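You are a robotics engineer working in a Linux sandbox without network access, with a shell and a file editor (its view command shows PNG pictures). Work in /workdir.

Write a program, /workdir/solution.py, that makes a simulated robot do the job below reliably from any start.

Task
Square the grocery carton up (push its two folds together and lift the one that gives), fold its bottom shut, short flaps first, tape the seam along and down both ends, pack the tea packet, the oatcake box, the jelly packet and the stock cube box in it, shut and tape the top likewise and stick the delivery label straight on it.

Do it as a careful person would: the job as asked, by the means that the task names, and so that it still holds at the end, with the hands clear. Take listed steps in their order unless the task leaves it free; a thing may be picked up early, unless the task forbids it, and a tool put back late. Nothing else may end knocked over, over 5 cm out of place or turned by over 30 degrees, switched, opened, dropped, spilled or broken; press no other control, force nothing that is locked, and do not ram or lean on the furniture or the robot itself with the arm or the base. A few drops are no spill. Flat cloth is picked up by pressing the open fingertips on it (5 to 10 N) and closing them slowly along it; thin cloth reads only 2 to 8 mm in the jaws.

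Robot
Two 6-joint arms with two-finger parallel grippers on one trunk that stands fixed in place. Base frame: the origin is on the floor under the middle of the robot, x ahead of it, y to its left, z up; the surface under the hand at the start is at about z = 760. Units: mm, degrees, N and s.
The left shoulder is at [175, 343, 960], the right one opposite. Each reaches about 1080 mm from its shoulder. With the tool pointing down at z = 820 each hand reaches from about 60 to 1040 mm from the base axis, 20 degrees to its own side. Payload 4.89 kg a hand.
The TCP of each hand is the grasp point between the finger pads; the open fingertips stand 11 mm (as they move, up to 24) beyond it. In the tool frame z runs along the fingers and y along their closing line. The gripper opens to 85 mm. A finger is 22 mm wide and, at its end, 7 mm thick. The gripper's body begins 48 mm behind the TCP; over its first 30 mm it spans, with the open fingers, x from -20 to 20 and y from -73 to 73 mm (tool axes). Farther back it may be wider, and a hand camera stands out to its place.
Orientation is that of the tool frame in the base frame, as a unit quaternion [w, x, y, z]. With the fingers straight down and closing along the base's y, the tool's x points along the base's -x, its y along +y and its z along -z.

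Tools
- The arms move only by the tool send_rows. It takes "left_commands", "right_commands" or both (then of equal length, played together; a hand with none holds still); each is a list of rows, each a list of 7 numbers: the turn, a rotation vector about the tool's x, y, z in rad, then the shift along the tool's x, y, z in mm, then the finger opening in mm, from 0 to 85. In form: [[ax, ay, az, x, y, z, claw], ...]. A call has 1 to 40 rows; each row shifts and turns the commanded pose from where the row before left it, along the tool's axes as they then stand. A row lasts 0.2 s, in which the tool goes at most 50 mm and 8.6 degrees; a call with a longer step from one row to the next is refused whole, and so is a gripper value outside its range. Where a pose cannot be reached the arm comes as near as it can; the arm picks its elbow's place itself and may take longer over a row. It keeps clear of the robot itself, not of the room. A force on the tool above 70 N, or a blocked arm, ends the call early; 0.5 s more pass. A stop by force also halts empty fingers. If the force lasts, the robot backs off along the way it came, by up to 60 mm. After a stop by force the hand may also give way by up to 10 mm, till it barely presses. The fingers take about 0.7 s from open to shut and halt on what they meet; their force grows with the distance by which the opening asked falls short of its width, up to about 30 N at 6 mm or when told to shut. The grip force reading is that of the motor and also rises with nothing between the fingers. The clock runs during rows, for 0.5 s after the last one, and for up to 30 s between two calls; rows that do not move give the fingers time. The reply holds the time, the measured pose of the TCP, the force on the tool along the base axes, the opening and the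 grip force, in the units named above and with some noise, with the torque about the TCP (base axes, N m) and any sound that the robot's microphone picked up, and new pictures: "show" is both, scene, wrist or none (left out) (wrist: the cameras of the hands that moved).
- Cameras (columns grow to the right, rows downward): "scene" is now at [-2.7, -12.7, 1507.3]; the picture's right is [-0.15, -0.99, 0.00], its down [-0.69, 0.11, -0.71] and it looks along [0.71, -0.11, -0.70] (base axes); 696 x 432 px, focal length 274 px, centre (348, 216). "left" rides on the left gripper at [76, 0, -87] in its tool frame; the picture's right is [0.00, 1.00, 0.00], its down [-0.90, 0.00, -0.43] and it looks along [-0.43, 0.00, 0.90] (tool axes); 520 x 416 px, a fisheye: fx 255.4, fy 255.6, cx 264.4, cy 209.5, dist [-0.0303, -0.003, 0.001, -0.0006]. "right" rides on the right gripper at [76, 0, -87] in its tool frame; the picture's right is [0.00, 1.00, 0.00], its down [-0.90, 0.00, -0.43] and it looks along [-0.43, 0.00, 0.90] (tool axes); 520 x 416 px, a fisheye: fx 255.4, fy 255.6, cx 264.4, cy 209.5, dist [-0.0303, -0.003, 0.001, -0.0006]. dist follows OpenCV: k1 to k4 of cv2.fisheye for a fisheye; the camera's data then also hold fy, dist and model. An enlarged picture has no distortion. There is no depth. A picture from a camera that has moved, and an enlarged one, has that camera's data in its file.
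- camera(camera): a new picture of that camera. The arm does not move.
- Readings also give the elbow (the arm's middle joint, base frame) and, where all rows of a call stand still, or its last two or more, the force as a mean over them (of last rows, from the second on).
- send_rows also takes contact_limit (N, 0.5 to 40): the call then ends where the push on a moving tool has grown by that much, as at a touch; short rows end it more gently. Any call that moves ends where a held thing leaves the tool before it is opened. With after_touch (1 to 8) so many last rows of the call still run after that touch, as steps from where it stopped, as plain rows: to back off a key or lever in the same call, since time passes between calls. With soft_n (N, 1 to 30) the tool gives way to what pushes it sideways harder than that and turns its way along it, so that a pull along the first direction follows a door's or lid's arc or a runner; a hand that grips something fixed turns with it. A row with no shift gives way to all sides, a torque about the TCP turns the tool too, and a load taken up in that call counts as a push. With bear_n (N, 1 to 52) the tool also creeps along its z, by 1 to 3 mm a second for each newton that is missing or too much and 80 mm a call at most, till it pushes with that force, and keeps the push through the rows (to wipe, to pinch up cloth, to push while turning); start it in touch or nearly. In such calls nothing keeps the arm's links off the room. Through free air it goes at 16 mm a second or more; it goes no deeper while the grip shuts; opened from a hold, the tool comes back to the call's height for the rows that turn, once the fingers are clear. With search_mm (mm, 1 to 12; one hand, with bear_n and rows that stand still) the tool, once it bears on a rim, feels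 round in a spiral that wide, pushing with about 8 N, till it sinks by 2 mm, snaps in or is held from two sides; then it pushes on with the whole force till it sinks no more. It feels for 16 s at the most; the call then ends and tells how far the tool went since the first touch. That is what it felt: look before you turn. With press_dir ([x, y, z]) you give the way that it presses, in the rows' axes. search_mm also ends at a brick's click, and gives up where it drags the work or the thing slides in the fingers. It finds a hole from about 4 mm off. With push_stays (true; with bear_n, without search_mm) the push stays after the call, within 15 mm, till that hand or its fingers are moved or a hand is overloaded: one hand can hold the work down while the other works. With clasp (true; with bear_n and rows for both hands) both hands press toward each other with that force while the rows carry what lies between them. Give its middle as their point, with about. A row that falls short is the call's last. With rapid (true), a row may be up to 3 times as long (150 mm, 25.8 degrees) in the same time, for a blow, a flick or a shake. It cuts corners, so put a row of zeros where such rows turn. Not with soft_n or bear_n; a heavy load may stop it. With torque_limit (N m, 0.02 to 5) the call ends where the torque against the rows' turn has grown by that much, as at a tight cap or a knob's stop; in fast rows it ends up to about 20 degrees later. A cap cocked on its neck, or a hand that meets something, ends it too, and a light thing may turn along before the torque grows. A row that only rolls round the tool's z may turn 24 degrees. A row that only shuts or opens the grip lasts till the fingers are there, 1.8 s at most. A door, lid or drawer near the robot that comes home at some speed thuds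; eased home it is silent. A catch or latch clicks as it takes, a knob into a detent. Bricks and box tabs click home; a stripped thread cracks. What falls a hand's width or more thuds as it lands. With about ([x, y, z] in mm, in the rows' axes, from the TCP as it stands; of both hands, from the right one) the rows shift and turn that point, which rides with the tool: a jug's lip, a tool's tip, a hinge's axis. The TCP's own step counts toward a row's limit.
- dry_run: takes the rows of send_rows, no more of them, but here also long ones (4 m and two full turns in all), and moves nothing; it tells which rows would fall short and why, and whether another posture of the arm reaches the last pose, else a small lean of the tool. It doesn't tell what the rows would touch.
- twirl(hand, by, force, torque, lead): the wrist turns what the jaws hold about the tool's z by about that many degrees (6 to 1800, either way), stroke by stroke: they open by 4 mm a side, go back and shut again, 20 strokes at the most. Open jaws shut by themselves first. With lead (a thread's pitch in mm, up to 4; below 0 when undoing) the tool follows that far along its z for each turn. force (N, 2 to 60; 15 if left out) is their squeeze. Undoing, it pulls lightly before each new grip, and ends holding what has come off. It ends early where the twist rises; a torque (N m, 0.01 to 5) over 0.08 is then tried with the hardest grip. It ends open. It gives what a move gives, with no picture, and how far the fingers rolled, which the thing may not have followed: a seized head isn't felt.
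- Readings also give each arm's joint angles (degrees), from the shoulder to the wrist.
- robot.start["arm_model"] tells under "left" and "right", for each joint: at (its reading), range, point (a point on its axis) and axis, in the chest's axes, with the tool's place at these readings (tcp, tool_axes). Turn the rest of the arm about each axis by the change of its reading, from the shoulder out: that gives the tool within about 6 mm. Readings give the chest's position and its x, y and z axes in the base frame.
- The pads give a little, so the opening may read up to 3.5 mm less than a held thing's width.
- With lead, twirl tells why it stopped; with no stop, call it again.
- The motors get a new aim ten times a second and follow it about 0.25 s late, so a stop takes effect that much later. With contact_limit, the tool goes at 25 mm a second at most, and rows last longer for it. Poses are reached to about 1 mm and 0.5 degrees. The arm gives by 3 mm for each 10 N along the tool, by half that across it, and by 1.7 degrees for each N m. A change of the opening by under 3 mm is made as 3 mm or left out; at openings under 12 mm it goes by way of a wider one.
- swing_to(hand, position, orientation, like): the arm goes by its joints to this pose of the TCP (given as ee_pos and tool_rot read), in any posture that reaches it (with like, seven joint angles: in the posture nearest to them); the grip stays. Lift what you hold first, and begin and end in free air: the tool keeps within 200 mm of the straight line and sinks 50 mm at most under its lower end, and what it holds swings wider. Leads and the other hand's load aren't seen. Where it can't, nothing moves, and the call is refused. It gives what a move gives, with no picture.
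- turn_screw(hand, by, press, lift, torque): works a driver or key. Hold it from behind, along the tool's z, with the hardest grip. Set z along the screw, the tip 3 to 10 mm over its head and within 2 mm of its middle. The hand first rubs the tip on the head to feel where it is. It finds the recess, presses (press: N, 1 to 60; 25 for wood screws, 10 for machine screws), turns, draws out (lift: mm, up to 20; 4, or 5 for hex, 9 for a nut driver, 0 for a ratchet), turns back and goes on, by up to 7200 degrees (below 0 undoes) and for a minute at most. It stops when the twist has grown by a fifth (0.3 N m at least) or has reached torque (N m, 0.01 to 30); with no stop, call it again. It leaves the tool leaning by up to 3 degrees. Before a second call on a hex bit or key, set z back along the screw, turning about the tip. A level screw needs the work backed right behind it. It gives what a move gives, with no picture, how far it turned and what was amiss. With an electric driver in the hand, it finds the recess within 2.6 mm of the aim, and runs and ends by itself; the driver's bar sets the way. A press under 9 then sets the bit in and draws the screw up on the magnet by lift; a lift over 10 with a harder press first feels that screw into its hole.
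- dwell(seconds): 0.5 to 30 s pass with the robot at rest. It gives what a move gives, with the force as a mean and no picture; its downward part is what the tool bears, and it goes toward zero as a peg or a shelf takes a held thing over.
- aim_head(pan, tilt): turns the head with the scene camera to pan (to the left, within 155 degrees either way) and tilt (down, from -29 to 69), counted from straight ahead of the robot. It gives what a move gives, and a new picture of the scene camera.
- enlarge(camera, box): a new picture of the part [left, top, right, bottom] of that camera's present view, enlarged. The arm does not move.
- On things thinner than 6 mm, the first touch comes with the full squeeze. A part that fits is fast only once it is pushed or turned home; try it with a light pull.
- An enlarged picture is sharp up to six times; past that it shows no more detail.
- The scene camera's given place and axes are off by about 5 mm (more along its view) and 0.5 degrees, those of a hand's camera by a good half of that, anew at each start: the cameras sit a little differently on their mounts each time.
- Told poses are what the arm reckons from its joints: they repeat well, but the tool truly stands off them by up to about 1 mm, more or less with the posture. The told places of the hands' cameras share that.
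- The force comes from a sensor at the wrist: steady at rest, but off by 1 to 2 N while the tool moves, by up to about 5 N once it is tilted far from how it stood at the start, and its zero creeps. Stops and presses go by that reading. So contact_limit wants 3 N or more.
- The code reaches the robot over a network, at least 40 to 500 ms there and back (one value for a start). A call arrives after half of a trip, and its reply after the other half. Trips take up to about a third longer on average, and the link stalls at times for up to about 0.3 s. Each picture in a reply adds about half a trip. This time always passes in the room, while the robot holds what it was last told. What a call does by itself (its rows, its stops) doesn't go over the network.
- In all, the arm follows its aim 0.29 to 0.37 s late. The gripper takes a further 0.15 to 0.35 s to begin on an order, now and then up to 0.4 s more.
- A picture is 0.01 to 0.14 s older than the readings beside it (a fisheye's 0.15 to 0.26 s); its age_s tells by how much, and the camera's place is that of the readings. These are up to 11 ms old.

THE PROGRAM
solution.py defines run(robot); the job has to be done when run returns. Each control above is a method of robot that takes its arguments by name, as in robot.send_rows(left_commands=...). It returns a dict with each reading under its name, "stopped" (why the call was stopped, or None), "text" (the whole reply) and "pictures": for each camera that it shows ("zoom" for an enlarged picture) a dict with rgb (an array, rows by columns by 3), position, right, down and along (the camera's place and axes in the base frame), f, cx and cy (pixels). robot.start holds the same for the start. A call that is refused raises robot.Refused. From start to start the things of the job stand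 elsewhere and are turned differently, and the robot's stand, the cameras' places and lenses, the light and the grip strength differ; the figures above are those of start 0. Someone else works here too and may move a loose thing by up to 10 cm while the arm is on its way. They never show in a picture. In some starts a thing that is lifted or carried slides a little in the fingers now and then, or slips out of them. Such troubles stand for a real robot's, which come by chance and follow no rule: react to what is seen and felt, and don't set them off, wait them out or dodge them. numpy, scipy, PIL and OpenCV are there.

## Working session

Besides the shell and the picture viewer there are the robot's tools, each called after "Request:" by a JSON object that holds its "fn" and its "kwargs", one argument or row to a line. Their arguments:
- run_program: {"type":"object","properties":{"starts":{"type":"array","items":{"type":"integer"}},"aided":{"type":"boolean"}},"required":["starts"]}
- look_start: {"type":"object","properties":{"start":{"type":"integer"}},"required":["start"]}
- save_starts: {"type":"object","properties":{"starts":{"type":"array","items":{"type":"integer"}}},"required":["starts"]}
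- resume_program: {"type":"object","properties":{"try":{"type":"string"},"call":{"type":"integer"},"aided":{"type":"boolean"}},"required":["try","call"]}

Start 0 reads:
t: 0.0
left_ee_pos: [367.0, 638.5, 1025.5]
left_tool_rot: [0.0, 0.0, 1.0, 0.0]
left_ft_force: [0.0, 0.0, 0.0]
left_moment: [0.0, 0.0, 0.0]
left_width: 85.1
left_grip_force: 0.1
left_joint angles: [-56.2, -17.4, 0.0, 121.8, 104.4, 90.0, -56.2]
left_elbow: [-4.9, 310.8, 1365.9]
right_ee_pos: [602.8, -258.0, 1038.9]
right_tool_rot: [0.0, 0.0, 1.0, 0.0]
right_ft_force: [0.0, 0.0, 0.0]
right_moment: [0.0, 0.0, 0.0]
right_width: 85.1
right_grip_force: 0.0
right_joint angles: [2.9, 9.6, 0.0, 94.9, 104.4, 90.0, 2.9]
right_elbow: [130.9, -409.0, 1379.0]
chest position: [-0.2, 0.1, 960.1]
chest axes: [[1.0, 0.0, 0.0], [0.0, 1.0, 0.0], [0.0, 0.0, 1.0]]
head pan, tilt: [-8.6, 44.5]
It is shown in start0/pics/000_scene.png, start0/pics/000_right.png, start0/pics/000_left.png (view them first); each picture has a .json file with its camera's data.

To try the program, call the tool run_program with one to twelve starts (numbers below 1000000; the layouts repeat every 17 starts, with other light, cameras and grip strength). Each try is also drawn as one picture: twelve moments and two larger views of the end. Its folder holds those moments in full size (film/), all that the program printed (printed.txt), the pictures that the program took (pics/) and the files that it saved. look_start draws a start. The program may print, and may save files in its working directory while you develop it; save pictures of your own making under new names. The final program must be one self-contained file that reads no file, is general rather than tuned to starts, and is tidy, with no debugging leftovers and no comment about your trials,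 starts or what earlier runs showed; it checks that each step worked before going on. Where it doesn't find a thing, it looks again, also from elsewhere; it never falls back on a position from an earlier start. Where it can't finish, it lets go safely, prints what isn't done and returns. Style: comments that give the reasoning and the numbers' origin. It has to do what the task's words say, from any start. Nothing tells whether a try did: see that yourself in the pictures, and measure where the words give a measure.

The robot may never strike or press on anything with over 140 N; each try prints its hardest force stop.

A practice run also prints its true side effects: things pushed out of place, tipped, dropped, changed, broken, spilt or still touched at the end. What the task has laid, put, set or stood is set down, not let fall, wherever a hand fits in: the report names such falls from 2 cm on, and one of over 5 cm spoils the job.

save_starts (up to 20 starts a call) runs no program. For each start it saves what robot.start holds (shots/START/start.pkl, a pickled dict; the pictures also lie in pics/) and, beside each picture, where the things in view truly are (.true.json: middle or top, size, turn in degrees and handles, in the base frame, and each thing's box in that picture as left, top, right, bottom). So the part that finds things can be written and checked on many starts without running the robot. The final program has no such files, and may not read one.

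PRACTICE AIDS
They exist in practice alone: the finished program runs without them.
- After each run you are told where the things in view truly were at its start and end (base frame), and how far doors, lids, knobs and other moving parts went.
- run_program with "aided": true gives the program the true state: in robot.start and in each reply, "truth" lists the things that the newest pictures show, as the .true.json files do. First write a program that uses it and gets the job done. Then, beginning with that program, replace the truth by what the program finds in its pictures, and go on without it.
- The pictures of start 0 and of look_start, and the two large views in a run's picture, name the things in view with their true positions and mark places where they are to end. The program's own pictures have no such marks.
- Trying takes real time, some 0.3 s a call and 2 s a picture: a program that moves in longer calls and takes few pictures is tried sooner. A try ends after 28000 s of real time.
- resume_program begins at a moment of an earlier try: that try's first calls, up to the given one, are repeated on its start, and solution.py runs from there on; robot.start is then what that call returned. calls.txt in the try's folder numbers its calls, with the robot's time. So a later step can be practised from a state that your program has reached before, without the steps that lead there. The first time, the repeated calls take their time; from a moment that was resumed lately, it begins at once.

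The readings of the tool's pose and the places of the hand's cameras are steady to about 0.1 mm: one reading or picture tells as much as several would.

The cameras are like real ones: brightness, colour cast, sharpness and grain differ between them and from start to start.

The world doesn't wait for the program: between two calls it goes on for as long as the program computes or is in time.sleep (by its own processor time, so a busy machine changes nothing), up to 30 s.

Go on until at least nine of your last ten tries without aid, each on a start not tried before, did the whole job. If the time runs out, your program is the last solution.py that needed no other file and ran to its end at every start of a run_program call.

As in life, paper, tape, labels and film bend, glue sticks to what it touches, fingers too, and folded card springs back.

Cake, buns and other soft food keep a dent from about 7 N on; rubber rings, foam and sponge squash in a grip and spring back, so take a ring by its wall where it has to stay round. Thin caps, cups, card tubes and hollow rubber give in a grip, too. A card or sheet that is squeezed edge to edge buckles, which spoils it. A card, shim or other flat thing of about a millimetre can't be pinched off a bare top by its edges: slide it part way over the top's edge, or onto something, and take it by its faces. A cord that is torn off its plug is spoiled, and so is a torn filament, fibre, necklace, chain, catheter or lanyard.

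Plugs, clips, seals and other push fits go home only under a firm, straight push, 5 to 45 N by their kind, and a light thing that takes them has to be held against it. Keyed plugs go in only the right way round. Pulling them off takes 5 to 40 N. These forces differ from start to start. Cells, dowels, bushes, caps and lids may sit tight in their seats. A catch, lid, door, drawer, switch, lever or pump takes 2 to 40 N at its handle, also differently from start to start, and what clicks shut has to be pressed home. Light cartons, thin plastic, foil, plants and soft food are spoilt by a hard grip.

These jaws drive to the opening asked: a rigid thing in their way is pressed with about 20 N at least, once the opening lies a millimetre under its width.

```bash
cd /workdir; ls -laR . | head -50; cat start0/pics/*.json; nproc; free -g
```

```text
.:
total 16
drwxr-xr-x  4 agent agent 4096 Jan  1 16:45 .
drwxr-xr-x 22 root  root  4096 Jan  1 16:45 ..
drwxr-xr-x  2 agent agent 4096 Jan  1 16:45 pics
drwxr-xr-x  3 agent agent 4096 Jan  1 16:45 start0

./pics:
total 8
drwxr-xr-x 2 agent agent 4096 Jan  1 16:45 .
drwxr-xr-x 4 agent agent 4096 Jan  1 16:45 ..

./start0:
total 12
drwxr-xr-x 3 agent agent 4096 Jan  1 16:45 .
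drwxr-xr-x 4 agent agent 4096 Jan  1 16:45 ..
drwxr-xr-x 2 agent agent 4096 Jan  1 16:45 pics

./start0/pics:
total 1120
drwxr-xr-x 2 agent agent   4096 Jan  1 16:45 .
drwxr-xr-x 3 agent agent   4096 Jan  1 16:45 ..
-rw-r--r-- 1 agent agent    267 Jan  1  1970 000_left.json
-rw-r--r-- 1 agent agent 336475 Jan  1  1970 000_left.png
-rw-r--r-- 1 agent agent    269 Jan  1  1970 000_right.json
-rw-r--r-- 1 agent agent 331193 Jan  1  1970 000_right.png
-rw-r--r-- 1 agent agent    196 Jan  1  1970 000_scene.json
-rw-r--r-- 1 agent agent 452267 Jan  1  1970 000_scene.png
{"position": [290.9, 638.9, 1112.4], "right": [0.0008, 1.0, 0.0008], "down": [0.903, -0.0012, 0.4296], "along": [0.4296, 0.0004, -0.903], "f": 255.4, "cx": 264.4, "cy": 209.5, "fy": 255.6, "dist": [-0.0303, -0.003, 0.001, -0.0006], "model": "fisheye", "age_s": 0.202}{"position": [527.3, -258.3, 1125.5], "right": [0.0007, 1.0, 0.0007], "down": [0.9031, -0.001, 0.4294], "along": [0.4294, 0.0003, -0.9031], "f": 255.4, "cx": 264.4, "cy": 209.5, "fy": 255.6, "dist": [-0.0303, -0.003, 0.001, -0.0006], "model": "fisheye", "age_s": 0.184}{"position": [-2.7, -12.7, 1507.3], "right": [-0.1504, -0.9886, 0.0], "down": [-0.6924, 0.1053, -0.7138], "along": [0.7057, -0.1073, -0.7003], "f": 274.1, "cx": 348.0, "cy": 216.0, "age_s": 0.076}2
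               total        used        free      shared  buff/cache   available
Mem:               3           0           3           0           0           3
Swap:              0           0           0
```

View /workdir/start0/pics/000_scene.png

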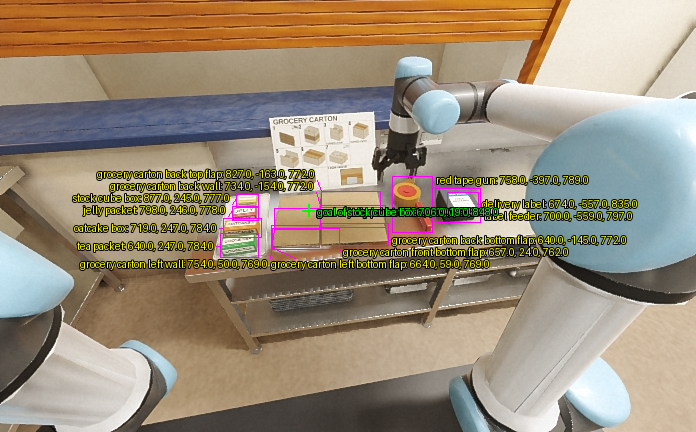

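View /workdir/start0/pics/000_right.png

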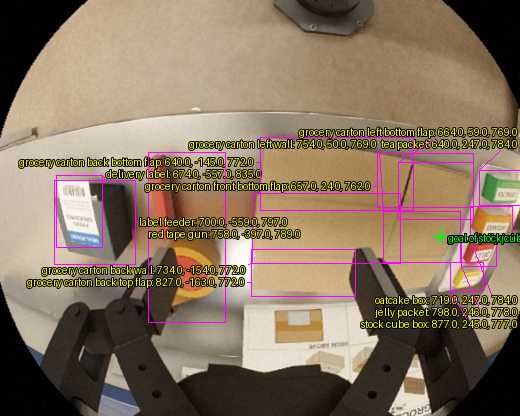

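View /workdir/start0/pics/000_left.png

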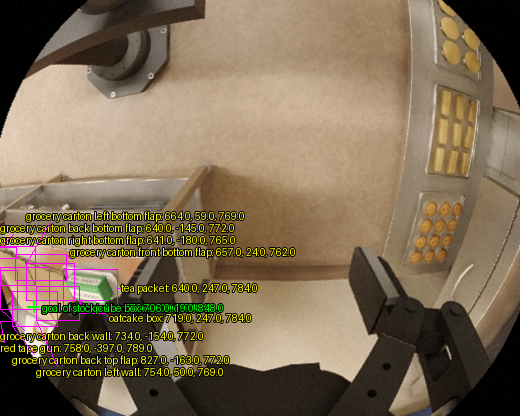

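Request:
{"fn": "save_starts", "kwargs": {
  "starts": [0,1,2,3,4,5,6,7,8,9,10,11,12,13,14,15,16]
}}

```text
shots/0: start.pkl, pics/000_scene.true.json, pics/000_right.true.json, pics/000_left.true.json
shots/1: start.pkl, pics/000_scene.true.json, pics/000_right.true.json, pics/000_left.true.json
shots/2: start.pkl, pics/000_scene.true.json, pics/000_right.true.json, pics/000_left.true.json
shots/3: start.pkl, pics/000_scene.true.json, pics/000_right.true.json, pics/000_left.true.json
shots/4: start.pkl, pics/000_scene.true.json, pics/000_right.true.json, pics/000_left.true.json
shots/5: start.pkl, pics/000_scene.true.json, pics/000_right.true.json, pics/000_left.true.json
shots/6: start.pkl, pics/000_scene.true.json, pics/000_right.true.json, pics/000_left.true.json
shots/7: start.pkl, pics/000_scene.true.json, pics/000_right.true.json, pics/000_left.true.json
shots/8: start.pkl, pics/000_scene.true.json, pics/000_right.true.json, pics/000_left.true.json
shots/9: start.pkl, pics/000_scene.true.json, pics/000_right.true.json, pics/000_left.true.json
shots/10: start.pkl, pics/000_scene.true.json, pics/000_right.true.json, pics/000_left.true.json
shots/11: start.pkl, pics/000_scene.true.json, pics/000_right.true.json, pics/000_left.true.json
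shots/12: start.pkl, pics/000_scene.true.json, pics/000_right.true.json, pics/000_left.true.json
shots/13: start.pkl, pics/000_scene.true.json, pics/000_right.true.json, pics/000_left.true.json
shots/14: start.pkl, pics/000_scene.true.json, pics/000_right.true.json, pics/000_left.true.json
shots/15: start.pkl, pics/000_scene.true.json, pics/000_right.true.json, pics/000_left.true.json
shots/16: start.pkl, pics/000_scene.true.json, pics/000_right.true.json, pics/000_left.true.json
```

```bash
cd /workdir; ls -R shots/0; cat shots/0/pics/000_scene.true.json; echo; python3 -c "
import pickle
s=pickle.load(open('shots/0/start.pkl','rb'))
for k,v in s.items():
    if k=='pictures':
        for c,p in v.items(): print(c,{a:(b if a!='rgb' else b.shape) for a,b in p.items()})
    else: print(k,':',v)
"
```

```text
shots/0:
pics
start.pkl

shots/0/pics:
000_left.json
000_left.png
000_left.true.json
000_right.json
000_right.png
000_right.true.json
000_scene.json
000_scene.png
000_scene.true.json
{"time_s": 0.0, "things": [{"name": "tea packet", "centre": [640.0, 247.0, 784.0], "size": [110.0, 52.0, 40.0], "yaw": -88.0, "tilt": 0, "foot_top_z": [764.0, 804.0], "box": [220, 233, 258, 257]}, {"name": "grocery carton inside", "top": [706.0, 19.0, 848.0], "size": [228.0, 158.0], "yaw": -96.0}, {"name": "oatcake box", "centre": [719.0, 247.0, 784.0], "size": [115.0, 50.0, 40.0], "yaw": -92.0, "tilt": 0, "foot_top_z": [764.0, 804.0], "box": [223, 218, 261, 237]}, {"name": "jelly packet", "centre": [798.0, 246.0, 778.0], "size": [85.0, 54.0, 28.0], "yaw": -89.0, "tilt": 0, "foot_top_z": [764.0, 792.0], "box": [232, 206, 258, 220]}, {"name": "stock cube box", "centre": [877.0, 245.0, 777.0], "size": [75.0, 48.0, 26.0], "yaw": -93.0, "tilt": 0, "foot_top_z": [764.0, 790.0], "box": [236, 194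, 258, 207]}, {"name": "delivery label", "centre": [674.0, -557.0, 835.0], "size": [76.0, 114.0, 0.0], "yaw": -94.0, "tilt": 0, "foot_top_z": [834.0, 836.0], "box": [447, 192, 478, 214]}, {"name": "grocery carton right bottom flap", "centre": [641.0, -180.0, 765.0], "handles": [[609.0, -150.0, 764.0]], "moves": "turns", "axis": [0.1, 0.99, -0.03], "pivot": [684.0, -184.0, 765.0], "now": -0.0, "shut_open": [90.0, 0.0]}, {"name": "grocery carton back bottom flap", "centre": [640.0, -145.0, 772.0], "handles": [[602.0, -180.0, 772.0]], "moves": "turns", "axis": [-0.1, -1.0, 0.0], "pivot": [683.0, -149.0, 772.0], "now": 0.0, "shut_open": [90.0, 0.0], "box": [321, 223, 388, 245]}, {"name": "grocery carton back wall", "centre": [734.0, -154.0, 772.0], "moves": "turns", "axis": [-1.0, 0.1, 0.0], "pivot": [722.0, -274.0, 770.0], "now": 178.0, "shut_open": [90.0, 0.0], "box": [320, 205, 385, 227]}, {"name": "red tape gun", "centre": [758.0, -397.0, 789.0], "size": [307.0, 125.0, 58.0], "yaw": -1.0, "tilt": 0, "foot_top_z": [760.0, 818.0], "handles": [[664.0, -414.0, 789.0]], "box": [392, 176, 432, 232]}, {"name": "grocery carton back top flap", "centre": [827.0, -163.0, 772.0], "handles": [[862.0, -167.0, 772.0]], "moves": "turns", "axis": [0.1, 1.0, 0.0], "pivot": [784.0, -159.0, 772.0], "now": 0.0, "shut_open": [90.0, 0.0], "box": [321, 191, 380, 207]}, {"name": "label feeder", "centre": [700.0, -559.0, 797.0], "size": [120.0, 118.0, 75.0], "yaw": -94.0, "tilt": 0, "foot_top_z": [760.0, 835.0], "box": [435, 188, 480, 222]}, {"name": "grocery carton front bottom flap", "centre": [657.0, 24.0, 762.0], "handles": [[626.0, 66.0, 762.0]], "moves": "turns", "axis": [0.1, 1.0, 0.0], "pivot": [700.0, 20.0, 762.0], "now": 0.0, "shut_open": [90.0, 0.0], "box": [272, 228, 339, 249]}, {"name":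 "grocery carton left bottom flap", "centre": [664.0, 59.0, 769.0], "handles": [[627.0, 35.0, 770.0]], "moves": "turns", "axis": [-0.1, -0.99, 0.03], "pivot": [707.0, 55.0, 769.0], "now": 0.0, "shut_open": [90.0, 0.0], "box": [271, 225, 319, 247]}, {"name": "grocery carton left wall", "centre": [754.0, 50.0, 769.0], "moves": "turns", "axis": [-1.0, 0.1, 0.0], "pivot": [746.0, -35.0, 770.0], "now": 2.0, "shut_open": [90.0, 0.0], "box": [274, 208, 320, 229]}]}
stopped : None
text : t: 0.0
left_ee_pos: [367.0, 638.5, 1025.5]
left_tool_rot: [0.0, 0.0, 1.0, 0.0]
left_ft_force: [0.0, 0.0, 0.0]
left_moment: [0.0, 0.0, 0.0]
left_width: 85.1
left_grip_force: 0.1
left_joint angles: [-56.2, -17.4, 0.0, 121.8, 104.4, 90.0, -56.2]
left_elbow: [-4.9, 310.8, 1365.9]
right_ee_pos: [602.8, -258.0, 1038.9]
right_tool_rot: [0.0, 0.0, 1.0, 0.0]
right_ft_force: [0.0, 0.0, 0.0]
right_moment: [0.0, 0.0, 0.0]
right_width: 85.1
right_grip_force: 0.0
right_joint angles: [2.9, 9.6, 0.0, 94.9, 104.4, 90.0, 2.9]
right_elbow: [130.9, -409.0, 1379.0]
chest position: [-0.2, 0.1, 960.1]
chest axes: [[1.0, 0.0, 0.0], [0.0, 1.0, 0.0], [0.0, 0.0, 1.0]]
head pan, tilt: [-8.6, 44.5]
t : 0.0
left_ee_pos : [367.0, 638.5, 1025.5]
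left_tool_rot : [0.0, 0.0, 1.0, 0.0]
left_ft_force : [0.0, 0.0, 0.0]
left_moment : [0.0, 0.0, 0.0]
left_width : 85.1
left_grip_force : 0.1
left_joint angles : [-56.2, -17.4, 0.0, 121.8, 104.4, 90.0, -56.2]
left_elbow : [-4.9, 310.8, 1365.9]
right_ee_pos : [602.8, -258.0, 1038.9]
right_tool_rot : [0.0, 0.0, 1.0, 0.0]
right_ft_force : [0.0, 0.0, 0.0]
right_moment : [0.0, 0.0, 0.0]
right_width : 85.1
right_grip_force : 0.0
right_joint angles : [2.9, 9.6, 0.0, 94.9, 104.4, 90.0, 2.9]
right_elbow : [130.9, -409.0, 1379.0]
chest position : [-0.2, 0.1, 960.1]
chest axes : [[1.0, 0.0, 0.0], [0.0, 1.0, 0.0], [0.0, 0.0, 1.0]]
head pan, tilt : [-8.6, 44.5]
scene {'position': array([  -2.7,  -12.7, 1507.3]), 'right': array([-0.1504, -0.9886,  0.    ]), 'down': array([-0.6924,  0.1053, -0.7138]), 'along': array([ 0.7057, -0.1073, -0.7003]), 'f': 274.1, 'cx': 348.0, 'cy': 216.0, 'age_s': 0.076, 'rgb': (432, 696, 3)}
right {'position': array([ 527.3, -258.3, 1125.5]), 'right': array([7.e-04, 1.e+00, 7.e-04]), 'down': array([ 0.9031, -0.001 ,  0.4294]), 'along': array([ 4.294e-01,  3.000e-04, -9.031e-01]), 'f': 255.4, 'cx': 264.4, 'cy': 209.5, 'fy': 255.6, 'dist': array([-0.0303, -0.003 ,  0.001 , -0.0006]), 'model': 'fisheye', 'age_s': 0.184, 'rgb': (416, 520, 3)}
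left {'position': array([ 290.9,  638.9, 1112.4]), 'right': array([8.e-04, 1.e+00, 8.e-04]), 'down': array([ 0.903 , -0.0012,  0.4296]), 'along': array([ 4.296e-01,  4.000e-04, -9.030e-01]), 'f': 255.4, 'cx': 264.4, 'cy': 209.5, 'fy': 255.6, 'dist': array([-0.0303, -0.003 ,  0.001 , -0.0006]), 'model': 'fisheye', 'age_s': 0.202, 'rgb': (416, 520, 3)}
arm_model : {'left': {'at': [-56.24, -17.37, 0.0, 121.84, 104.42, 90.02, -56.25], 'range': [[-170.0, 170.0], [-95.0, 112.0], [0.0, 0.0], [2.0, 164.0], [-66.0, 273.0], [-170.0, 170.0], [-175.0, 175.0]], 'point': [[60.0, 420.0, 0.0], [174.7, 343.3, 0.0], [174.7, 343.3, 0.0], [-4.7, 310.6, 405.6], [206.2, 626.2, 307.7], [311.8, 555.6, 307.7], [367.3, 638.7, 207.7]], 'axis': [[0.0, 0.0, -1.0], [-0.8314, 0.5557, 0.0], [0.0, 0.0, 0.0], [-0.8314, 0.5557, 0.0], [0.8314, -0.5557, 0.0], [0.5557, 0.8314, -0.0007], [0.0006, 0.0004, 1.0]], 'slides': [False, False, False, False, False, False, False], 'tcp': [367.2, 638.6, 65.6], 'tool_axes': [[-1.0, 0.0001, 0.0006], [0.0001, 1.0, -0.0004], [-0.0006, -0.0004, -1.0]]}, 'right': {'at': [2.92, 9.62, 0.0, 94.85, 104.45, 90.02, 2.92], 'range': [[-170.0, 170.0], [-95.0, 112.0], [0.0, 0.0], [2.0, 164.0], [-66.0, 273.0], [-170.0, 170.0], [-175.0, 175.0]], 'point': [[60.0, -420.0, 0.0], [53.0, -282.2, 0.0], [53.0, -282.2, 0.0], [130.6, -409.4, 419.0], [509.7, -390.1, 321.0], [503.2, -263.2, 321.0], [603.0, -258.2, 221.0]], 'axis': [[0.0, 0.0, 1.0], [-0.0509, 0.9987, 0.0], [0.0, 0.0, 0.0], [-0.0509, 0.9987, 0.0], [0.0509, -0.9987, 0.0], [-0.9987, -0.0509, 0.0006], [-0.0005, -0.0003, -1.0]], 'slides': [False, False, False, False, False, False, False], 'tcp': [602.9, -258.2, 78.9], 'tool_axes': [[-1.0, 0.0, 0.0005], [0.0, 1.0, -0.0003], [-0.0005, -0.0003, -1.0]]}}
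```

```bash
cd /workdir; python3 -c "
import json,pickle
for i in range(17):
    s=pickle.load(open(f'shots/{i}/start.pkl','rb'))
    print('=====',i, s['left_ee_pos'], s['right_ee_pos'], s['chest position'], s['head pan, tilt'], s['pictures']['scene']['position'], s['pictures']['scene']['f'], s['arm_model']['left']['point'][0])
    th={}
    for c in ['scene','right','left']:
        for t in json.load(open(f'shots/{i}/pics/000_{c}.true.json'))['things']: th[t['name']]=t
    for n in sorted(th):
        t=th[n]
        if 'pivot' in t:
            if 'wall' in n: print('  ',n,t['centre'],t['pivot'],t['axis'],t['now'])
        else: print('  ',n,t.get('centre',t.get('top')),t['size'],t['yaw'],t.get('foot_top_z'),t.get('handles',''))
"
```

```text
===== 0 [367.0, 638.5, 1025.5] [602.8, -258.0, 1038.9] [-0.2, 0.1, 960.1] [-8.6, 44.5] [  -2.7  -12.7 1507.3] 274.1 [60.0, 420.0, 0.0]
   delivery label [674.0, -557.0, 835.0] [76.0, 114.0, 0.0] -94.0 [834.0, 836.0] 
   grocery carton back wall [734.0, -154.0, 772.0] [722.0, -274.0, 770.0] [-1.0, 0.1, 0.0] 178.0
   grocery carton inside [706.0, 19.0, 848.0] [228.0, 158.0] -96.0 None 
   grocery carton left wall [754.0, 50.0, 769.0] [746.0, -35.0, 770.0] [-1.0, 0.1, 0.0] 2.0
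   jelly packet [798.0, 246.0, 778.0] [85.0, 54.0, 28.0] -89.0 [764.0, 792.0] 
   label feeder [700.0, -559.0, 797.0] [120.0, 118.0, 75.0] -94.0 [760.0, 835.0] 
   oatcake box [719.0, 247.0, 784.0] [115.0, 50.0, 40.0] -92.0 [764.0, 804.0] 
   red tape gun [758.0, -397.0, 789.0] [307.0, 125.0, 58.0] -1.0 [760.0, 818.0] [[664.0, -414.0, 789.0]]
   stock cube box [877.0, 245.0, 777.0] [75.0, 48.0, 26.0] -93.0 [764.0, 790.0] 
   tea packet [640.0, 247.0, 784.0] [110.0, 52.0, 40.0] -88.0 [764.0, 804.0] 
===== 1 [691.0, 350.2, 1049.7] [547.1, -123.0, 1099.8] [0.0, 0.0, 960.0] [-4.2, 45.0] [  -2.4   -6.1 1506.5] 265.5 [60.0, 420.0, 0.0]
   delivery label [796.0, -515.0, 835.0] [76.0, 114.0, 0.0] -86.0 [834.0, 836.0] 
   grocery carton [742.0, 72.0, 762.0] [240.0, 101.0, 4.0] -91.0 [760.0, 763.0] 
   grocery carton back wall [740.0, -98.0, 772.0] [739.0, -218.0, 770.0] [-1.0, 0.01, 0.0] 178.0
   grocery carton inside [698.0, 72.0, 848.0] [228.0, 158.0] -91.0 None 
   grocery carton left wall [743.0, 107.0, 769.0] [742.0, 22.0, 770.0] [-1.0, 0.01, 0.0] 2.0
   grocery tray [762.0, 318.0, 766.0] [170.0, 320.0, 12.0] -91.0 [760.0, 772.0] 
   jelly packet [802.0, 317.0, 778.0] [85.0, 54.0, 28.0] -90.0 [764.0, 792.0] 
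   oatcake box [723.0, 319.0, 784.0] [115.0, 50.0, 40.0] -93.0 [764.0, 804.0] 
   stock cube box [881.0, 315.0, 777.0] [75.0, 48.0, 26.0] -94.0 [764.0, 790.0] 
   tea packet [644.0, 321.0, 784.0] [110.0, 52.0, 40.0] -89.0 [764.0, 804.0] 
===== 2 [534.1, 260.8, 1083.2] [593.7, -192.9, 1105.3] [0.2, 0.1, 960.1] [-2.0, 44.1] [-1.4000e+00 -3.0000e+00  1.5079e+03] 310.9 [60.0, 420.0, 0.0]
   delivery label [794.0, -493.0, 835.0] [76.0, 114.0, 0.0] -94.0 [834.0, 836.0] 
   grocery carton back wall [720.0, -107.0, 772.0] [701.0, -225.0, 770.0] [-0.99, 0.16, 0.0] 178.0
   grocery carton inside [704.0, 68.0, 848.0] [228.0, 158.0] -99.0 None 
   grocery carton left wall [753.0, 95.0, 769.0] [740.0, 11.0, 770.0] [-0.99, 0.16, 0.0] 2.0
   grocery tray [755.0, 318.0, 766.0] [170.0, 320.0, 12.0] -91.0 [760.0, 772.0] 
   jelly packet [795.0, 318.0, 778.0] [85.0, 54.0, 28.0] -90.0 [764.0, 792.0] 
   oatcake box [716.0, 319.0, 784.0] [115.0, 50.0, 40.0] -93.0 [764.0, 804.0] 
   red tape gun [758.0, -327.0, 789.0] [307.0, 125.0, 58.0] -1.0 [760.0, 818.0] [[664.0, -343.0, 789.0]]
   stock cube box [874.0, 317.0, 777.0] [75.0, 48.0, 26.0] -94.0 [764.0, 790.0] 
   tea packet [637.0, 320.0, 784.0] [110.0, 52.0, 40.0] -89.0 [764.0, 804.0] 
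===== 3 [493.6, 363.6, 1105.5] [613.9, -176.5, 1011.0] [-0.1, 0.2, 960.0] [-9.3, 47.9] [  -5.8  -13.2 1502.5] 290.2 [60.0, 420.0, 0.0]
   delivery label [739.0, -523.0, 835.0] [76.0, 114.0, 0.0] -89.0 [834.0, 836.0] 
   grocery carton back wall [740.0, -98.0, 772.0] [739.0, -218.0, 770.0] [-1.0, 0.01, 0.0] 178.0
   grocery carton inside [698.0, 72.0, 848.0] [228.0, 158.0] -91.0 None 
   grocery carton left wall [743.0, 107.0, 769.0] [742.0, 22.0, 770.0] [-1.0, 0.01, 0.0] 2.0
   grocery tray [755.0, 318.0, 766.0] [170.0, 320.0, 12.0] -91.0 [760.0, 772.0] 
   jelly packet [795.0, 318.0, 778.0] [85.0, 54.0, 28.0] -90.0 [764.0, 792.0] 
   label feeder [765.0, -523.0, 797.0] [120.0, 118.0, 75.0] -89.0 [760.0, 835.0] 
   oatcake box [716.0, 319.0, 784.0] [115.0, 50.0, 40.0] -93.0 [764.0, 804.0] 
   red tape gun [758.0, -327.0, 789.0] [307.0, 125.0, 58.0] -1.0 [760.0, 818.0] [[664.0, -343.0, 789.0]]
   stock cube box [874.0, 317.0, 777.0] [75.0, 48.0, 26.0] -94.0 [764.0, 790.0] 
   tea packet [637.0, 320.0, 784.0] [110.0, 52.0, 40.0] -89.0 [764.0, 804.0] 
===== 4 [708.2, 346.2, 1022.2] [604.2, -190.5, 1109.7] [0.2, -0.0, 960.1] [-13.1, 47.6] [  -6.5  -18.5 1502.8] 308.5 [60.0, 420.0, 0.0]
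   delivery label [712.0, -591.0, 835.0] [76.0, 114.0, 0.0] -92.0 [834.0, 836.0] 
   grocery carton [749.0, -9.0, 762.0] [240.0, 101.0, 4.0] -93.0 [760.0, 763.0] 
   grocery carton back wall [741.0, -178.0, 772.0] [735.0, -298.0, 770.0] [-1.0, 0.05, 0.0] 178.0
   grocery carton inside [704.0, -6.0, 848.0] [228.0, 158.0] -93.0 None 
   grocery carton left wall [751.0, 26.0, 769.0] [746.0, -58.0, 770.0] [-1.0, 0.05, 0.0] 2.0
   grocery tray [766.0, 242.0, 766.0] [170.0, 320.0, 12.0] -91.0 [760.0, 772.0] 
   jelly packet [806.0, 241.0, 778.0] [85.0, 54.0, 28.0] -90.0 [764.0, 792.0] 
   oatcake box [727.0, 242.0, 784.0] [115.0, 50.0, 40.0] -93.0 [764.0, 804.0] 
   red tape gun [766.0, -443.0, 789.0] [307.0, 125.0, 58.0] -7.0 [760.0, 818.0] [[671.0, -449.0, 789.0]]
   stock cube box [885.0, 239.0, 777.0] [75.0, 48.0, 26.0] -94.0 [764.0, 790.0] 
   tea packet [648.0, 244.0, 784.0] [110.0, 52.0, 40.0] -89.0 [764.0, 804.0] 
===== 5 [666.6, 389.9, 1009.6] [554.5, -81.1, 1094.6] [0.0, -0.1, 960.1] [-4.8, 45.3] [  -2.7   -7.  1506.1] 277.3 [60.0, 420.0, 0.0]
   delivery label [796.0, -505.0, 835.0] [76.0, 114.0, 0.0] -96.0 [834.0, 836.0] 
   grocery carton [744.0, 79.0, 762.0] [240.0, 101.0, 4.0] -95.0 [760.0, 763.0] 
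   grocery carton back wall [730.0, -90.0, 772.0] [720.0, -210.0, 770.0] [-1.0, 0.08, 0.0] 178.0
   grocery carton inside [699.0, 83.0, 848.0] [228.0, 158.0] -95.0 None 
   grocery carton left wall [747.0, 114.0, 769.0] [740.0, 29.0, 770.0] [-1.0, 0.08, 0.0] 2.0
   grocery tray [765.0, 317.0, 766.0] [170.0, 320.0, 12.0] -94.0 [760.0, 772.0] 
   jelly packet [805.0, 314.0, 778.0] [85.0, 54.0, 28.0] -93.0 [764.0, 792.0] 
   oatcake box [726.0, 319.0, 784.0] [115.0, 50.0, 40.0] -96.0 [764.0, 804.0] 
   stock cube box [884.0, 309.0, 777.0] [75.0, 48.0, 26.0] -97.0 [764.0, 790.0] 
   tea packet [647.0, 324.0, 784.0] [110.0, 52.0, 40.0] -92.0 [764.0, 804.0] 
===== 6 [502.0, 249.5, 1018.0] [638.8, -120.0, 1027.3] [-0.1, 0.0, 960.1] [-3.8, 44.1] [ 5.0000e-01 -5.7000e+00  1.5059e+03] 276.0 [60.0, 420.0, 0.0]
   delivery label [718.0, -482.0, 835.0] [76.0, 114.0, 0.0] -85.0 [834.0, 836.0] 
   grocery carton back wall [740.0, -98.0, 772.0] [739.0, -218.0, 770.0] [-1.0, 0.01, 0.0] 178.0
   grocery carton inside [698.0, 72.0, 848.0] [228.0, 158.0] -91.0 None 
   grocery carton left wall [743.0, 107.0, 769.0] [742.0, 22.0, 770.0] [-1.0, 0.01, 0.0] 2.0
   grocery tray [770.0, 317.0, 766.0] [170.0, 320.0, 12.0] -93.0 [760.0, 772.0] 
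   jelly packet [809.0, 315.0, 778.0] [85.0, 54.0, 28.0] -92.0 [764.0, 792.0] 
   oatcake box [730.0, 318.0, 784.0] [115.0, 50.0, 40.0] -95.0 [764.0, 804.0] 
   red tape gun [758.0, -327.0, 789.0] [307.0, 125.0, 58.0] -1.0 [760.0, 818.0] [[664.0, -343.0, 789.0]]
   stock cube box [888.0, 311.0, 777.0] [75.0, 48.0, 26.0] -96.0 [764.0, 790.0] 
   tea packet [651.0, 322.0, 784.0] [110.0, 52.0, 40.0] -91.0 [764.0, 804.0] Traceback (most recent call last):
  File "<string>", line 5, in <module>
    print('=====',i, s['left_ee_pos'], s['right_ee_pos'], s['chest position'], s['head pan, tilt'], s['pictures']['scene']['position'], s['pictures']['scene']['f'], s['arm_model']['left']['point'][0])
                                                                               ~^^^^^^^^^^^^^^^^^^
KeyError: 'head pan, tilt'
```

```bash
cd /workdir; python3 -c "
import pickle, numpy as np
from PIL import Image
ims=[]
for i in range(17):
    s=pickle.load(open(f'shots/{i}/start.pkl','rb'))
    ims.append(s['pictures']['scene']['rgb'])
for k in range(3):
    sub=ims[k*6:(k+1)*6]
    while len(sub)<6: sub.append(np.zeros_like(ims[0]))
    m=np.vstack([np.hstack(sub[r*2:r*2+2]) for r in range(3)])
    Image.fromarray(m).save(f'pics/m{k}.png')
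"; python3 --version; python3 -c "import cv2,scipy,numpy;print(cv2.__version__,scipy.__version__,numpy.__version__)"; pip list 2>/dev/null
```

```text
Python 3.13.15
4.12.0 1.16.1 2.3.5
```

```bash
cd /workdir; python3 -c "
import json,pickle
s=pickle.load(open(f'shots/7/start.pkl','rb')); print(s['text']); print(s.keys())
for i in range(7,17):
    s=pickle.load(open(f'shots/{i}/start.pkl','rb'))
    print('=====',i, s['left_ee_pos'], s['right_ee_pos'], s.get('chest position'), s.get('head pan, tilt'), s['pictures']['scene']['position'], s['pictures']['scene']['f'], s['arm_model']['left']['point'][0])
    th={}
    for c in ['scene','right','left']:
        for t in json.load(open(f'shots/{i}/pics/000_{c}.true.json'))['things']: th[t['name']]=t
    for n in sorted(th):
        t=th[n]
        if 'pivot' in t:
            if 'wall' in n: print('  ',n,t['centre'],t['pivot'],t['axis'],t['now'])
        else: print('  ',n,t.get('centre',t.get('top')),t['size'],t['yaw'],t.get('foot_top_z'),t.get('handles',''))
"
```

```text
t: 0.0
left_ee_pos: [561.7, 223.5, 1095.8]
left_tool_rot: [0.0, 0.001, 1.0, 0.0]
left_ft_force: [0.0, 0.0, 0.0]
left_moment: [0.0, 0.0, 0.0]
left_width: 85.3
left_grip_force: 0.0
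left_joint angles: [7.0, 4.4, 0.0, 92.3, 96.7, 90.0, 6.9]
left_elbow: [91.9, 408.9, 1383.9]
right_ee_pos: [584.2, -157.3, 1005.7]
right_tool_rot: [0.0, -0.001, 1.0, 0.0]
right_ft_force: [0.0, 0.0, 0.0]
right_moment: [0.0, 0.0, 0.0]
right_width: 85.3
right_grip_force: 0.1
right_joint angles: [13.4, 13.5, 0.0, 95.2, 108.7, 90.0, 13.3]
right_elbow: [155.1, -389.9, 1372.9]
chest position: [-0.0, -0.1, 959.8]
chest axes: [[1.0, 0.0, 0.0], [0.0, 1.0, 0.0], [0.0, 0.0, 1.0]]
dict_keys(['stopped', 'text', 't', 'left_ee_pos', 'left_tool_rot', 'left_ft_force', 'left_moment', 'left_width', 'left_grip_force', 'left_joint angles', 'left_elbow', 'right_ee_pos', 'right_tool_rot', 'right_ft_force', 'right_moment', 'right_width', 'right_grip_force', 'right_joint angles', 'right_elbow', 'chest position', 'chest axes', 'pictures', 'arm_model'])
===== 7 [561.7, 223.5, 1095.8] [584.2, -157.3, 1005.7] [-0.0, -0.1, 959.8] None [-3347.6 -9526.9  1985.7] 593.5 [60.0, 420.0, 0.0]
   delivery label [846.0, -570.0, 835.0] [76.0, 114.0, 0.0] -90.0 [834.0, 836.0] 
   grocery carton back wall [776.0, -194.0, 772.0] [756.0, -312.0, 770.0] [-0.99, 0.17, 0.0] 178.0
   grocery carton inside [760.0, -19.0, 848.0] [228.0, 158.0] -100.0 None 
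   grocery carton left wall [810.0, 8.0, 769.0] [796.0, -76.0, 770.0] [-0.99, 0.17, 0.0] 2.0
   grocery tray [826.0, 247.0, 766.0] [170.0, 320.0, 12.0] -91.0 [760.0, 772.0] 
   jelly packet [865.0, 247.0, 778.0] [85.0, 54.0, 28.0] -90.0 [764.0, 792.0] 
   oatcake box [786.0, 248.0, 784.0] [115.0, 50.0, 40.0] -93.0 [764.0, 804.0] 
   red tape gun [828.0, -397.0, 789.0] [307.0, 125.0, 58.0] -1.0 [760.0, 818.0] [[735.0, -414.0, 789.0]]
   stock cube box [944.0, 246.0, 777.0] [75.0, 48.0, 26.0] -94.0 [764.0, 790.0] 
   tea packet [707.0, 249.0, 784.0] [110.0, 52.0, 40.0] -89.0 [764.0, 804.0] 
===== 8 [657.7, 284.4, 1006.4] [633.9, -177.4, 1016.9] [0.0, -0.1, 959.9] [-6.7, 42.0] [-3.000e-01 -1.010e+01  1.511e+03] 273.1 [60.0, 420.0, 0.0]
   delivery label [869.0, -570.0, 835.0] [76.0, 114.0, 0.0] -86.0 [834.0, 836.0] 
   grocery carton back wall [811.0, -169.0, 772.0] [809.0, -289.0, 770.0] [-1.0, 0.01, 0.0] 178.0
   grocery carton inside [768.0, 2.0, 848.0] [228.0, 158.0] -91.0 None 
   grocery carton left wall [813.0, 36.0, 769.0] [812.0, -49.0, 770.0] [-1.0, 0.01, 0.0] 2.0
   grocery tray [826.0, 247.0, 766.0] [170.0, 320.0, 12.0] -91.0 [760.0, 772.0] 
   jelly packet [865.0, 247.0, 778.0] [85.0, 54.0, 28.0] -90.0 [764.0, 792.0] 
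   oatcake box [786.0, 248.0, 784.0] [115.0, 50.0, 40.0] -93.0 [764.0, 804.0] 
   red tape gun [828.0, -397.0, 789.0] [307.0, 125.0, 58.0] -1.0 [760.0, 818.0] [[735.0, -414.0, 789.0]]
   stock cube box [944.0, 246.0, 777.0] [75.0, 48.0, 26.0] -94.0 [764.0, 790.0] 
   tea packet [707.0, 249.0, 784.0] [110.0, 52.0, 40.0] -89.0 [764.0, 804.0] 
===== 9 [523.7, 199.1, 1105.6] [633.4, -233.9, 1050.3] [-0.1, -0.1, 960.1] [-8.6, 43.8] [  -2.2  -12.7 1508.3] 312.5 [60.0, 420.0, 0.0]
   delivery label [811.0, -553.0, 835.0] [76.0, 114.0, 0.0] -96.0 [834.0, 836.0] 
   grocery carton back wall [782.0, -188.0, 772.0] [767.0, -307.0, 770.0] [-0.99, 0.13, 0.0] 178.0
   grocery carton inside [759.0, -14.0, 848.0] [228.0, 158.0] -97.0 None 
   grocery carton left wall [808.0, 15.0, 769.0] [797.0, -69.0, 770.0] [-0.99, 0.13, 0.0] 2.0
   jelly packet [877.0, 239.0, 778.0] [85.0, 54.0, 28.0] -92.0 [764.0, 792.0] 
   oatcake box [798.0, 243.0, 784.0] [115.0, 50.0, 40.0] -95.0 [764.0, 804.0] 
   red tape gun [828.0, -397.0, 789.0] [307.0, 125.0, 58.0] -1.0 [760.0, 818.0] [[735.0, -414.0, 789.0]]
   stock cube box [956.0, 235.0, 777.0] [75.0, 48.0, 26.0] -96.0 [764.0, 790.0] 
   tea packet [719.0, 246.0, 784.0] [110.0, 52.0, 40.0] -91.0 [764.0, 804.0] 
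===== 10 [568.5, 443.4, 1029.1] [621.4, -142.9, 1062.4] [-0.0, -0.0, 960.0] [-6.4, 45.1] [  -2.8   -9.4 1506.3] 352.5 [60.0, 420.0, 0.0]
   delivery label [709.0, -488.0, 835.0] [76.0, 114.0, 0.0] -90.0 [834.0, 836.0] 
   grocery carton [747.0, 87.0, 762.0] [240.0, 101.0, 4.0] -99.0 [760.0, 763.0] 
   grocery carton back wall [720.0, -80.0, 772.0] [702.0, -199.0, 770.0] [-0.99, 0.15, 0.0] 178.0
   grocery carton inside [703.0, 94.0, 848.0] [228.0, 158.0] -99.0 None 
   grocery carton left wall [752.0, 122.0, 769.0] [739.0, 38.0, 770.0] [-0.99, 0.15, 0.0] 2.0
   grocery tray [755.0, 318.0, 766.0] [170.0, 320.0, 12.0] -91.0 [760.0, 772.0] 
   jelly packet [795.0, 318.0, 778.0] [85.0, 54.0, 28.0] -90.0 [764.0, 792.0] 
   oatcake box [716.0, 319.0, 784.0] [115.0, 50.0, 40.0] -93.0 [764.0, 804.0] 
   red tape gun [758.0, -327.0, 789.0] [307.0, 125.0, 58.0] -1.0 [760.0, 818.0] [[664.0, -343.0, 789.0]]
   stock cube box [874.0, 317.0, 777.0] [75.0, 48.0, 26.0] -94.0 [764.0, 790.0] 
   tea packet [637.0, 320.0, 784.0] [110.0, 52.0, 40.0] -89.0 [764.0, 804.0] 
===== 11 [633.2, 341.1, 1015.9] [529.8, -181.6, 1000.5] [-0.1, -0.2, 959.8] [-9.6, 44.7] [  -3.1  -14.  1506.9] 287.4 [60.0, 420.0, 0.0]
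   delivery label [660.0, -544.0, 835.0] [76.0, 114.0, 0.0] -85.0 [834.0, 836.0] 
   grocery carton [734.0, -4.0, 762.0] [240.0, 101.0, 4.0] -92.0 [760.0, 763.0] 
   grocery carton back wall [729.0, -173.0, 772.0] [725.0, -293.0, 770.0] [-1.0, 0.03, 0.0] 178.0
   grocery carton inside [690.0, -2.0, 848.0] [228.0, 158.0] -92.0 None 
   grocery carton left wall [736.0, 31.0, 769.0] [733.0, -54.0, 770.0] [-1.0, 0.03, 0.0] 2.0
   grocery tray [755.0, 247.0, 766.0] [170.0, 320.0, 12.0] -91.0 [760.0, 772.0] 
   jelly packet [795.0, 247.0, 778.0] [85.0, 54.0, 28.0] -90.0 [764.0, 792.0] 
   oatcake box [716.0, 248.0, 784.0] [115.0, 50.0, 40.0] -93.0 [764.0, 804.0] 
   red tape gun [758.0, -397.0, 789.0] [307.0, 125.0, 58.0] -1.0 [760.0, 818.0] [[664.0, -414.0, 789.0]]
   stock cube box [874.0, 246.0, 777.0] [75.0, 48.0, 26.0] -94.0 [764.0, 790.0] 
   tea packet [637.0, 249.0, 784.0] [110.0, 52.0, 40.0] -89.0 [764.0, 804.0] 
===== 12 [701.2, 315.0, 1010.4] [668.6, -291.9, 1041.1] [0.0, 0.2, 960.1] None [-4749.5 -9466.   2032.7] 593.5 [60.0, 420.0, 0.0]
   delivery label [710.0, -580.0, 835.0] [76.0, 114.0, 0.0] -89.0 [834.0, 836.0] 
   grocery carton [742.0, 1.0, 762.0] [240.0, 101.0, 4.0] -91.0 [760.0, 763.0] 
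   grocery carton back wall [740.0, -168.0, 772.0] [739.0, -288.0, 770.0] [-1.0, 0.01, 0.0] 178.0
   grocery carton inside [698.0, 2.0, 848.0] [228.0, 158.0] -91.0 None 
   grocery carton left wall [743.0, 36.0, 769.0] [742.0, -49.0, 770.0] [-1.0, 0.01, 0.0] 2.0
   grocery tray [755.0, 248.0, 766.0] [170.0, 320.0, 12.0] -91.0 [760.0, 772.0] 
   jelly packet [795.0, 247.0, 778.0] [85.0, 54.0, 28.0] -90.0 [764.0, 792.0] 
   label feeder [736.0, -580.0, 797.0] [120.0, 118.0, 75.0] -89.0 [760.0, 835.0] 
   oatcake box [716.0, 248.0, 784.0] [115.0, 50.0, 40.0] -93.0 [764.0, 804.0] 
   red tape gun [758.0, -397.0, 789.0] [307.0, 125.0, 58.0] -1.0 [760.0, 818.0] [[664.0, -413.0, 789.0]]
   stock cube box [874.0, 246.0, 777.0] [75.0, 48.0, 26.0] -94.0 [764.0, 790.0] 
   tea packet [637.0, 249.0, 784.0] [110.0, 52.0, 40.0] -89.0 [764.0, 804.0] 
===== 13 [616.0, 387.7, 1062.0] [553.0, -92.0, 1074.3] [0.1, 0.0, 960.1] [-2.7, 43.8] [-1.3000e+00 -3.9000e+00  1.5083e+03] 331.9 [60.0, 420.0, 0.0]
   delivery label [716.0, -493.0, 835.0] [76.0, 114.0, 0.0] -89.0 [834.0, 836.0] 
   grocery carton back wall [713.0, -113.0, 772.0] [690.0, -231.0, 770.0] [-0.98, 0.19, 0.0] 178.0
   grocery carton inside [701.0, 62.0, 848.0] [228.0, 158.0] -101.0 None 
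   grocery carton left wall [752.0, 88.0, 769.0] [736.0, 4.0, 770.0] [-0.98, 0.19, 0.0] 2.0
   grocery tray [771.0, 317.0, 766.0] [170.0, 320.0, 12.0] -91.0 [760.0, 772.0] 
   jelly packet [810.0, 316.0, 778.0] [85.0, 54.0, 28.0] -90.0 [764.0, 792.0] 
   oatcake box [731.0, 317.0, 784.0] [115.0, 50.0, 40.0] -93.0 [764.0, 804.0] 
   red tape gun [758.0, -326.0, 789.0] [307.0, 125.0, 58.0] -1.0 [760.0, 818.0] [[664.0, -343.0, 789.0]]
   stock cube box [889.0, 315.0, 777.0] [75.0, 48.0, 26.0] -94.0 [764.0, 790.0] 
   tea packet [652.0, 318.0, 784.0] [110.0, 52.0, 40.0] -89.0 [764.0, 804.0] 
===== 14 [671.0, 438.1, 1007.9] [570.0, -196.1, 1065.8] [0.2, 0.1, 959.9] None [-4479.1 -9427.1  1966.7] 593.5 [60.0, 420.0, 0.0]
   delivery label [719.0, -476.0, 835.0] [76.0, 114.0, 0.0] -91.0 [834.0, 836.0] 
   grocery carton [742.0, 72.0, 762.0] [240.0, 101.0, 4.0] -91.0 [760.0, 763.0] 
   grocery carton back wall [740.0, -98.0, 772.0] [739.0, -218.0, 770.0] [-1.0, 0.01, 0.0] 178.0
   grocery carton inside [698.0, 72.0, 848.0] [228.0, 158.0] -91.0 None 
   grocery carton left wall [743.0, 107.0, 769.0] [742.0, 22.0, 770.0] [-1.0, 0.01, 0.0] 2.0
   grocery tray [755.0, 318.0, 766.0] [170.0, 320.0, 12.0] -91.0 [760.0, 772.0] 
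   jelly packet [795.0, 318.0, 778.0] [85.0, 54.0, 28.0] -90.0 [764.0, 792.0] 
   label feeder [745.0, -477.0, 797.0] [120.0, 118.0, 75.0] -91.0 [760.0, 835.0] 
   oatcake box [716.0, 319.0, 784.0] [115.0, 50.0, 40.0] -93.0 [764.0, 804.0] 
   red tape gun [758.0, -327.0, 789.0] [307.0, 125.0, 58.0] -1.0 [760.0, 818.0] [[664.0, -343.0, 789.0]]
   stock cube box [874.0, 317.0, 777.0] [75.0, 48.0, 26.0] -94.0 [764.0, 790.0] 
   tea packet [637.0, 320.0, 784.0] [110.0, 52.0, 40.0] -89.0 [764.0, 804.0] 
===== 15 [532.9, 346.9, 1047.3] [594.6, -105.6, 1004.5] [0.1, -0.1, 959.9] [-2.0, 44.3] [  -1.6   -3.  1507.5] 315.0 [60.0, 420.0, 0.0]
   delivery label [719.0, -476.0, 835.0] [76.0, 114.0, 0.0] -91.0 [834.0, 836.0] 
   grocery carton back wall [740.0, -98.0, 772.0] [739.0, -218.0, 770.0] [-1.0, 0.01, 0.0] 178.0
   grocery carton inside [698.0, 72.0, 848.0] [228.0, 158.0] -91.0 None 
   grocery carton left wall [743.0, 107.0, 769.0] [742.0, 22.0, 770.0] [-1.0, 0.01, 0.0] 2.0
   grocery tray [755.0, 318.0, 766.0] [170.0, 320.0, 12.0] -91.0 [760.0, 772.0] 
   jelly packet [795.0, 318.0, 778.0] [85.0, 54.0, 28.0] -90.0 [764.0, 792.0] 
   oatcake box [716.0, 319.0, 784.0] [115.0, 50.0, 40.0] -93.0 [764.0, 804.0] 
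   red tape gun [758.0, -327.0, 789.0] [307.0, 125.0, 58.0] -1.0 [760.0, 818.0] [[664.0, -343.0, 789.0]]
   stock cube box [874.0, 317.0, 777.0] [75.0, 48.0, 26.0] -94.0 [764.0, 790.0] 
   tea packet [637.0, 320.0, 784.0] [110.0, 52.0, 40.0] -89.0 [764.0, 804.0] 
===== 16 [511.7, 334.1, 1007.7] [552.4, -94.5, 1081.1] [-0.0, 0.0, 959.8] [-7.3, 46.3] [  -4.   -10.5 1504.5] 301.4 [60.0, 420.0, 0.0]
   delivery label [719.0, -476.0, 835.0] [76.0, 114.0, 0.0] -91.0 [834.0, 836.0] 
   grocery carton [742.0, 72.0, 762.0] [240.0, 101.0, 4.0] -91.0 [760.0, 763.0] 
   grocery carton back wall [740.0, -98.0, 772.0] [739.0, -218.0, 770.0] [-1.0, 0.01, 0.0] 178.0
   grocery carton inside [698.0, 73.0, 848.0] [228.0, 158.0] -91.0 None 
   grocery carton left wall [743.0, 107.0, 769.0] [742.0, 22.0, 770.0] [-1.0, 0.01, 0.0] 2.0
   grocery tray [755.0, 318.0, 766.0] [170.0, 320.0, 12.0] -91.0 [760.0, 772.0] 
   jelly packet [795.0, 318.0, 778.0] [85.0, 54.0, 28.0] -90.0 [764.0, 792.0] 
   oatcake box [716.0, 319.0, 784.0] [115.0, 50.0, 40.0] -93.0 [764.0, 804.0] 
   red tape gun [758.0, -326.0, 789.0] [307.0, 125.0, 58.0] -1.0 [760.0, 818.0] [[664.0, -343.0, 789.0]]
   stock cube box [874.0, 317.0, 777.0] [75.0, 48.0, 26.0] -94.0 [764.0, 790.0] 
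   tea packet [637.0, 320.0, 784.0] [110.0, 52.0, 40.0] -89.0 [764.0, 804.0] 
```

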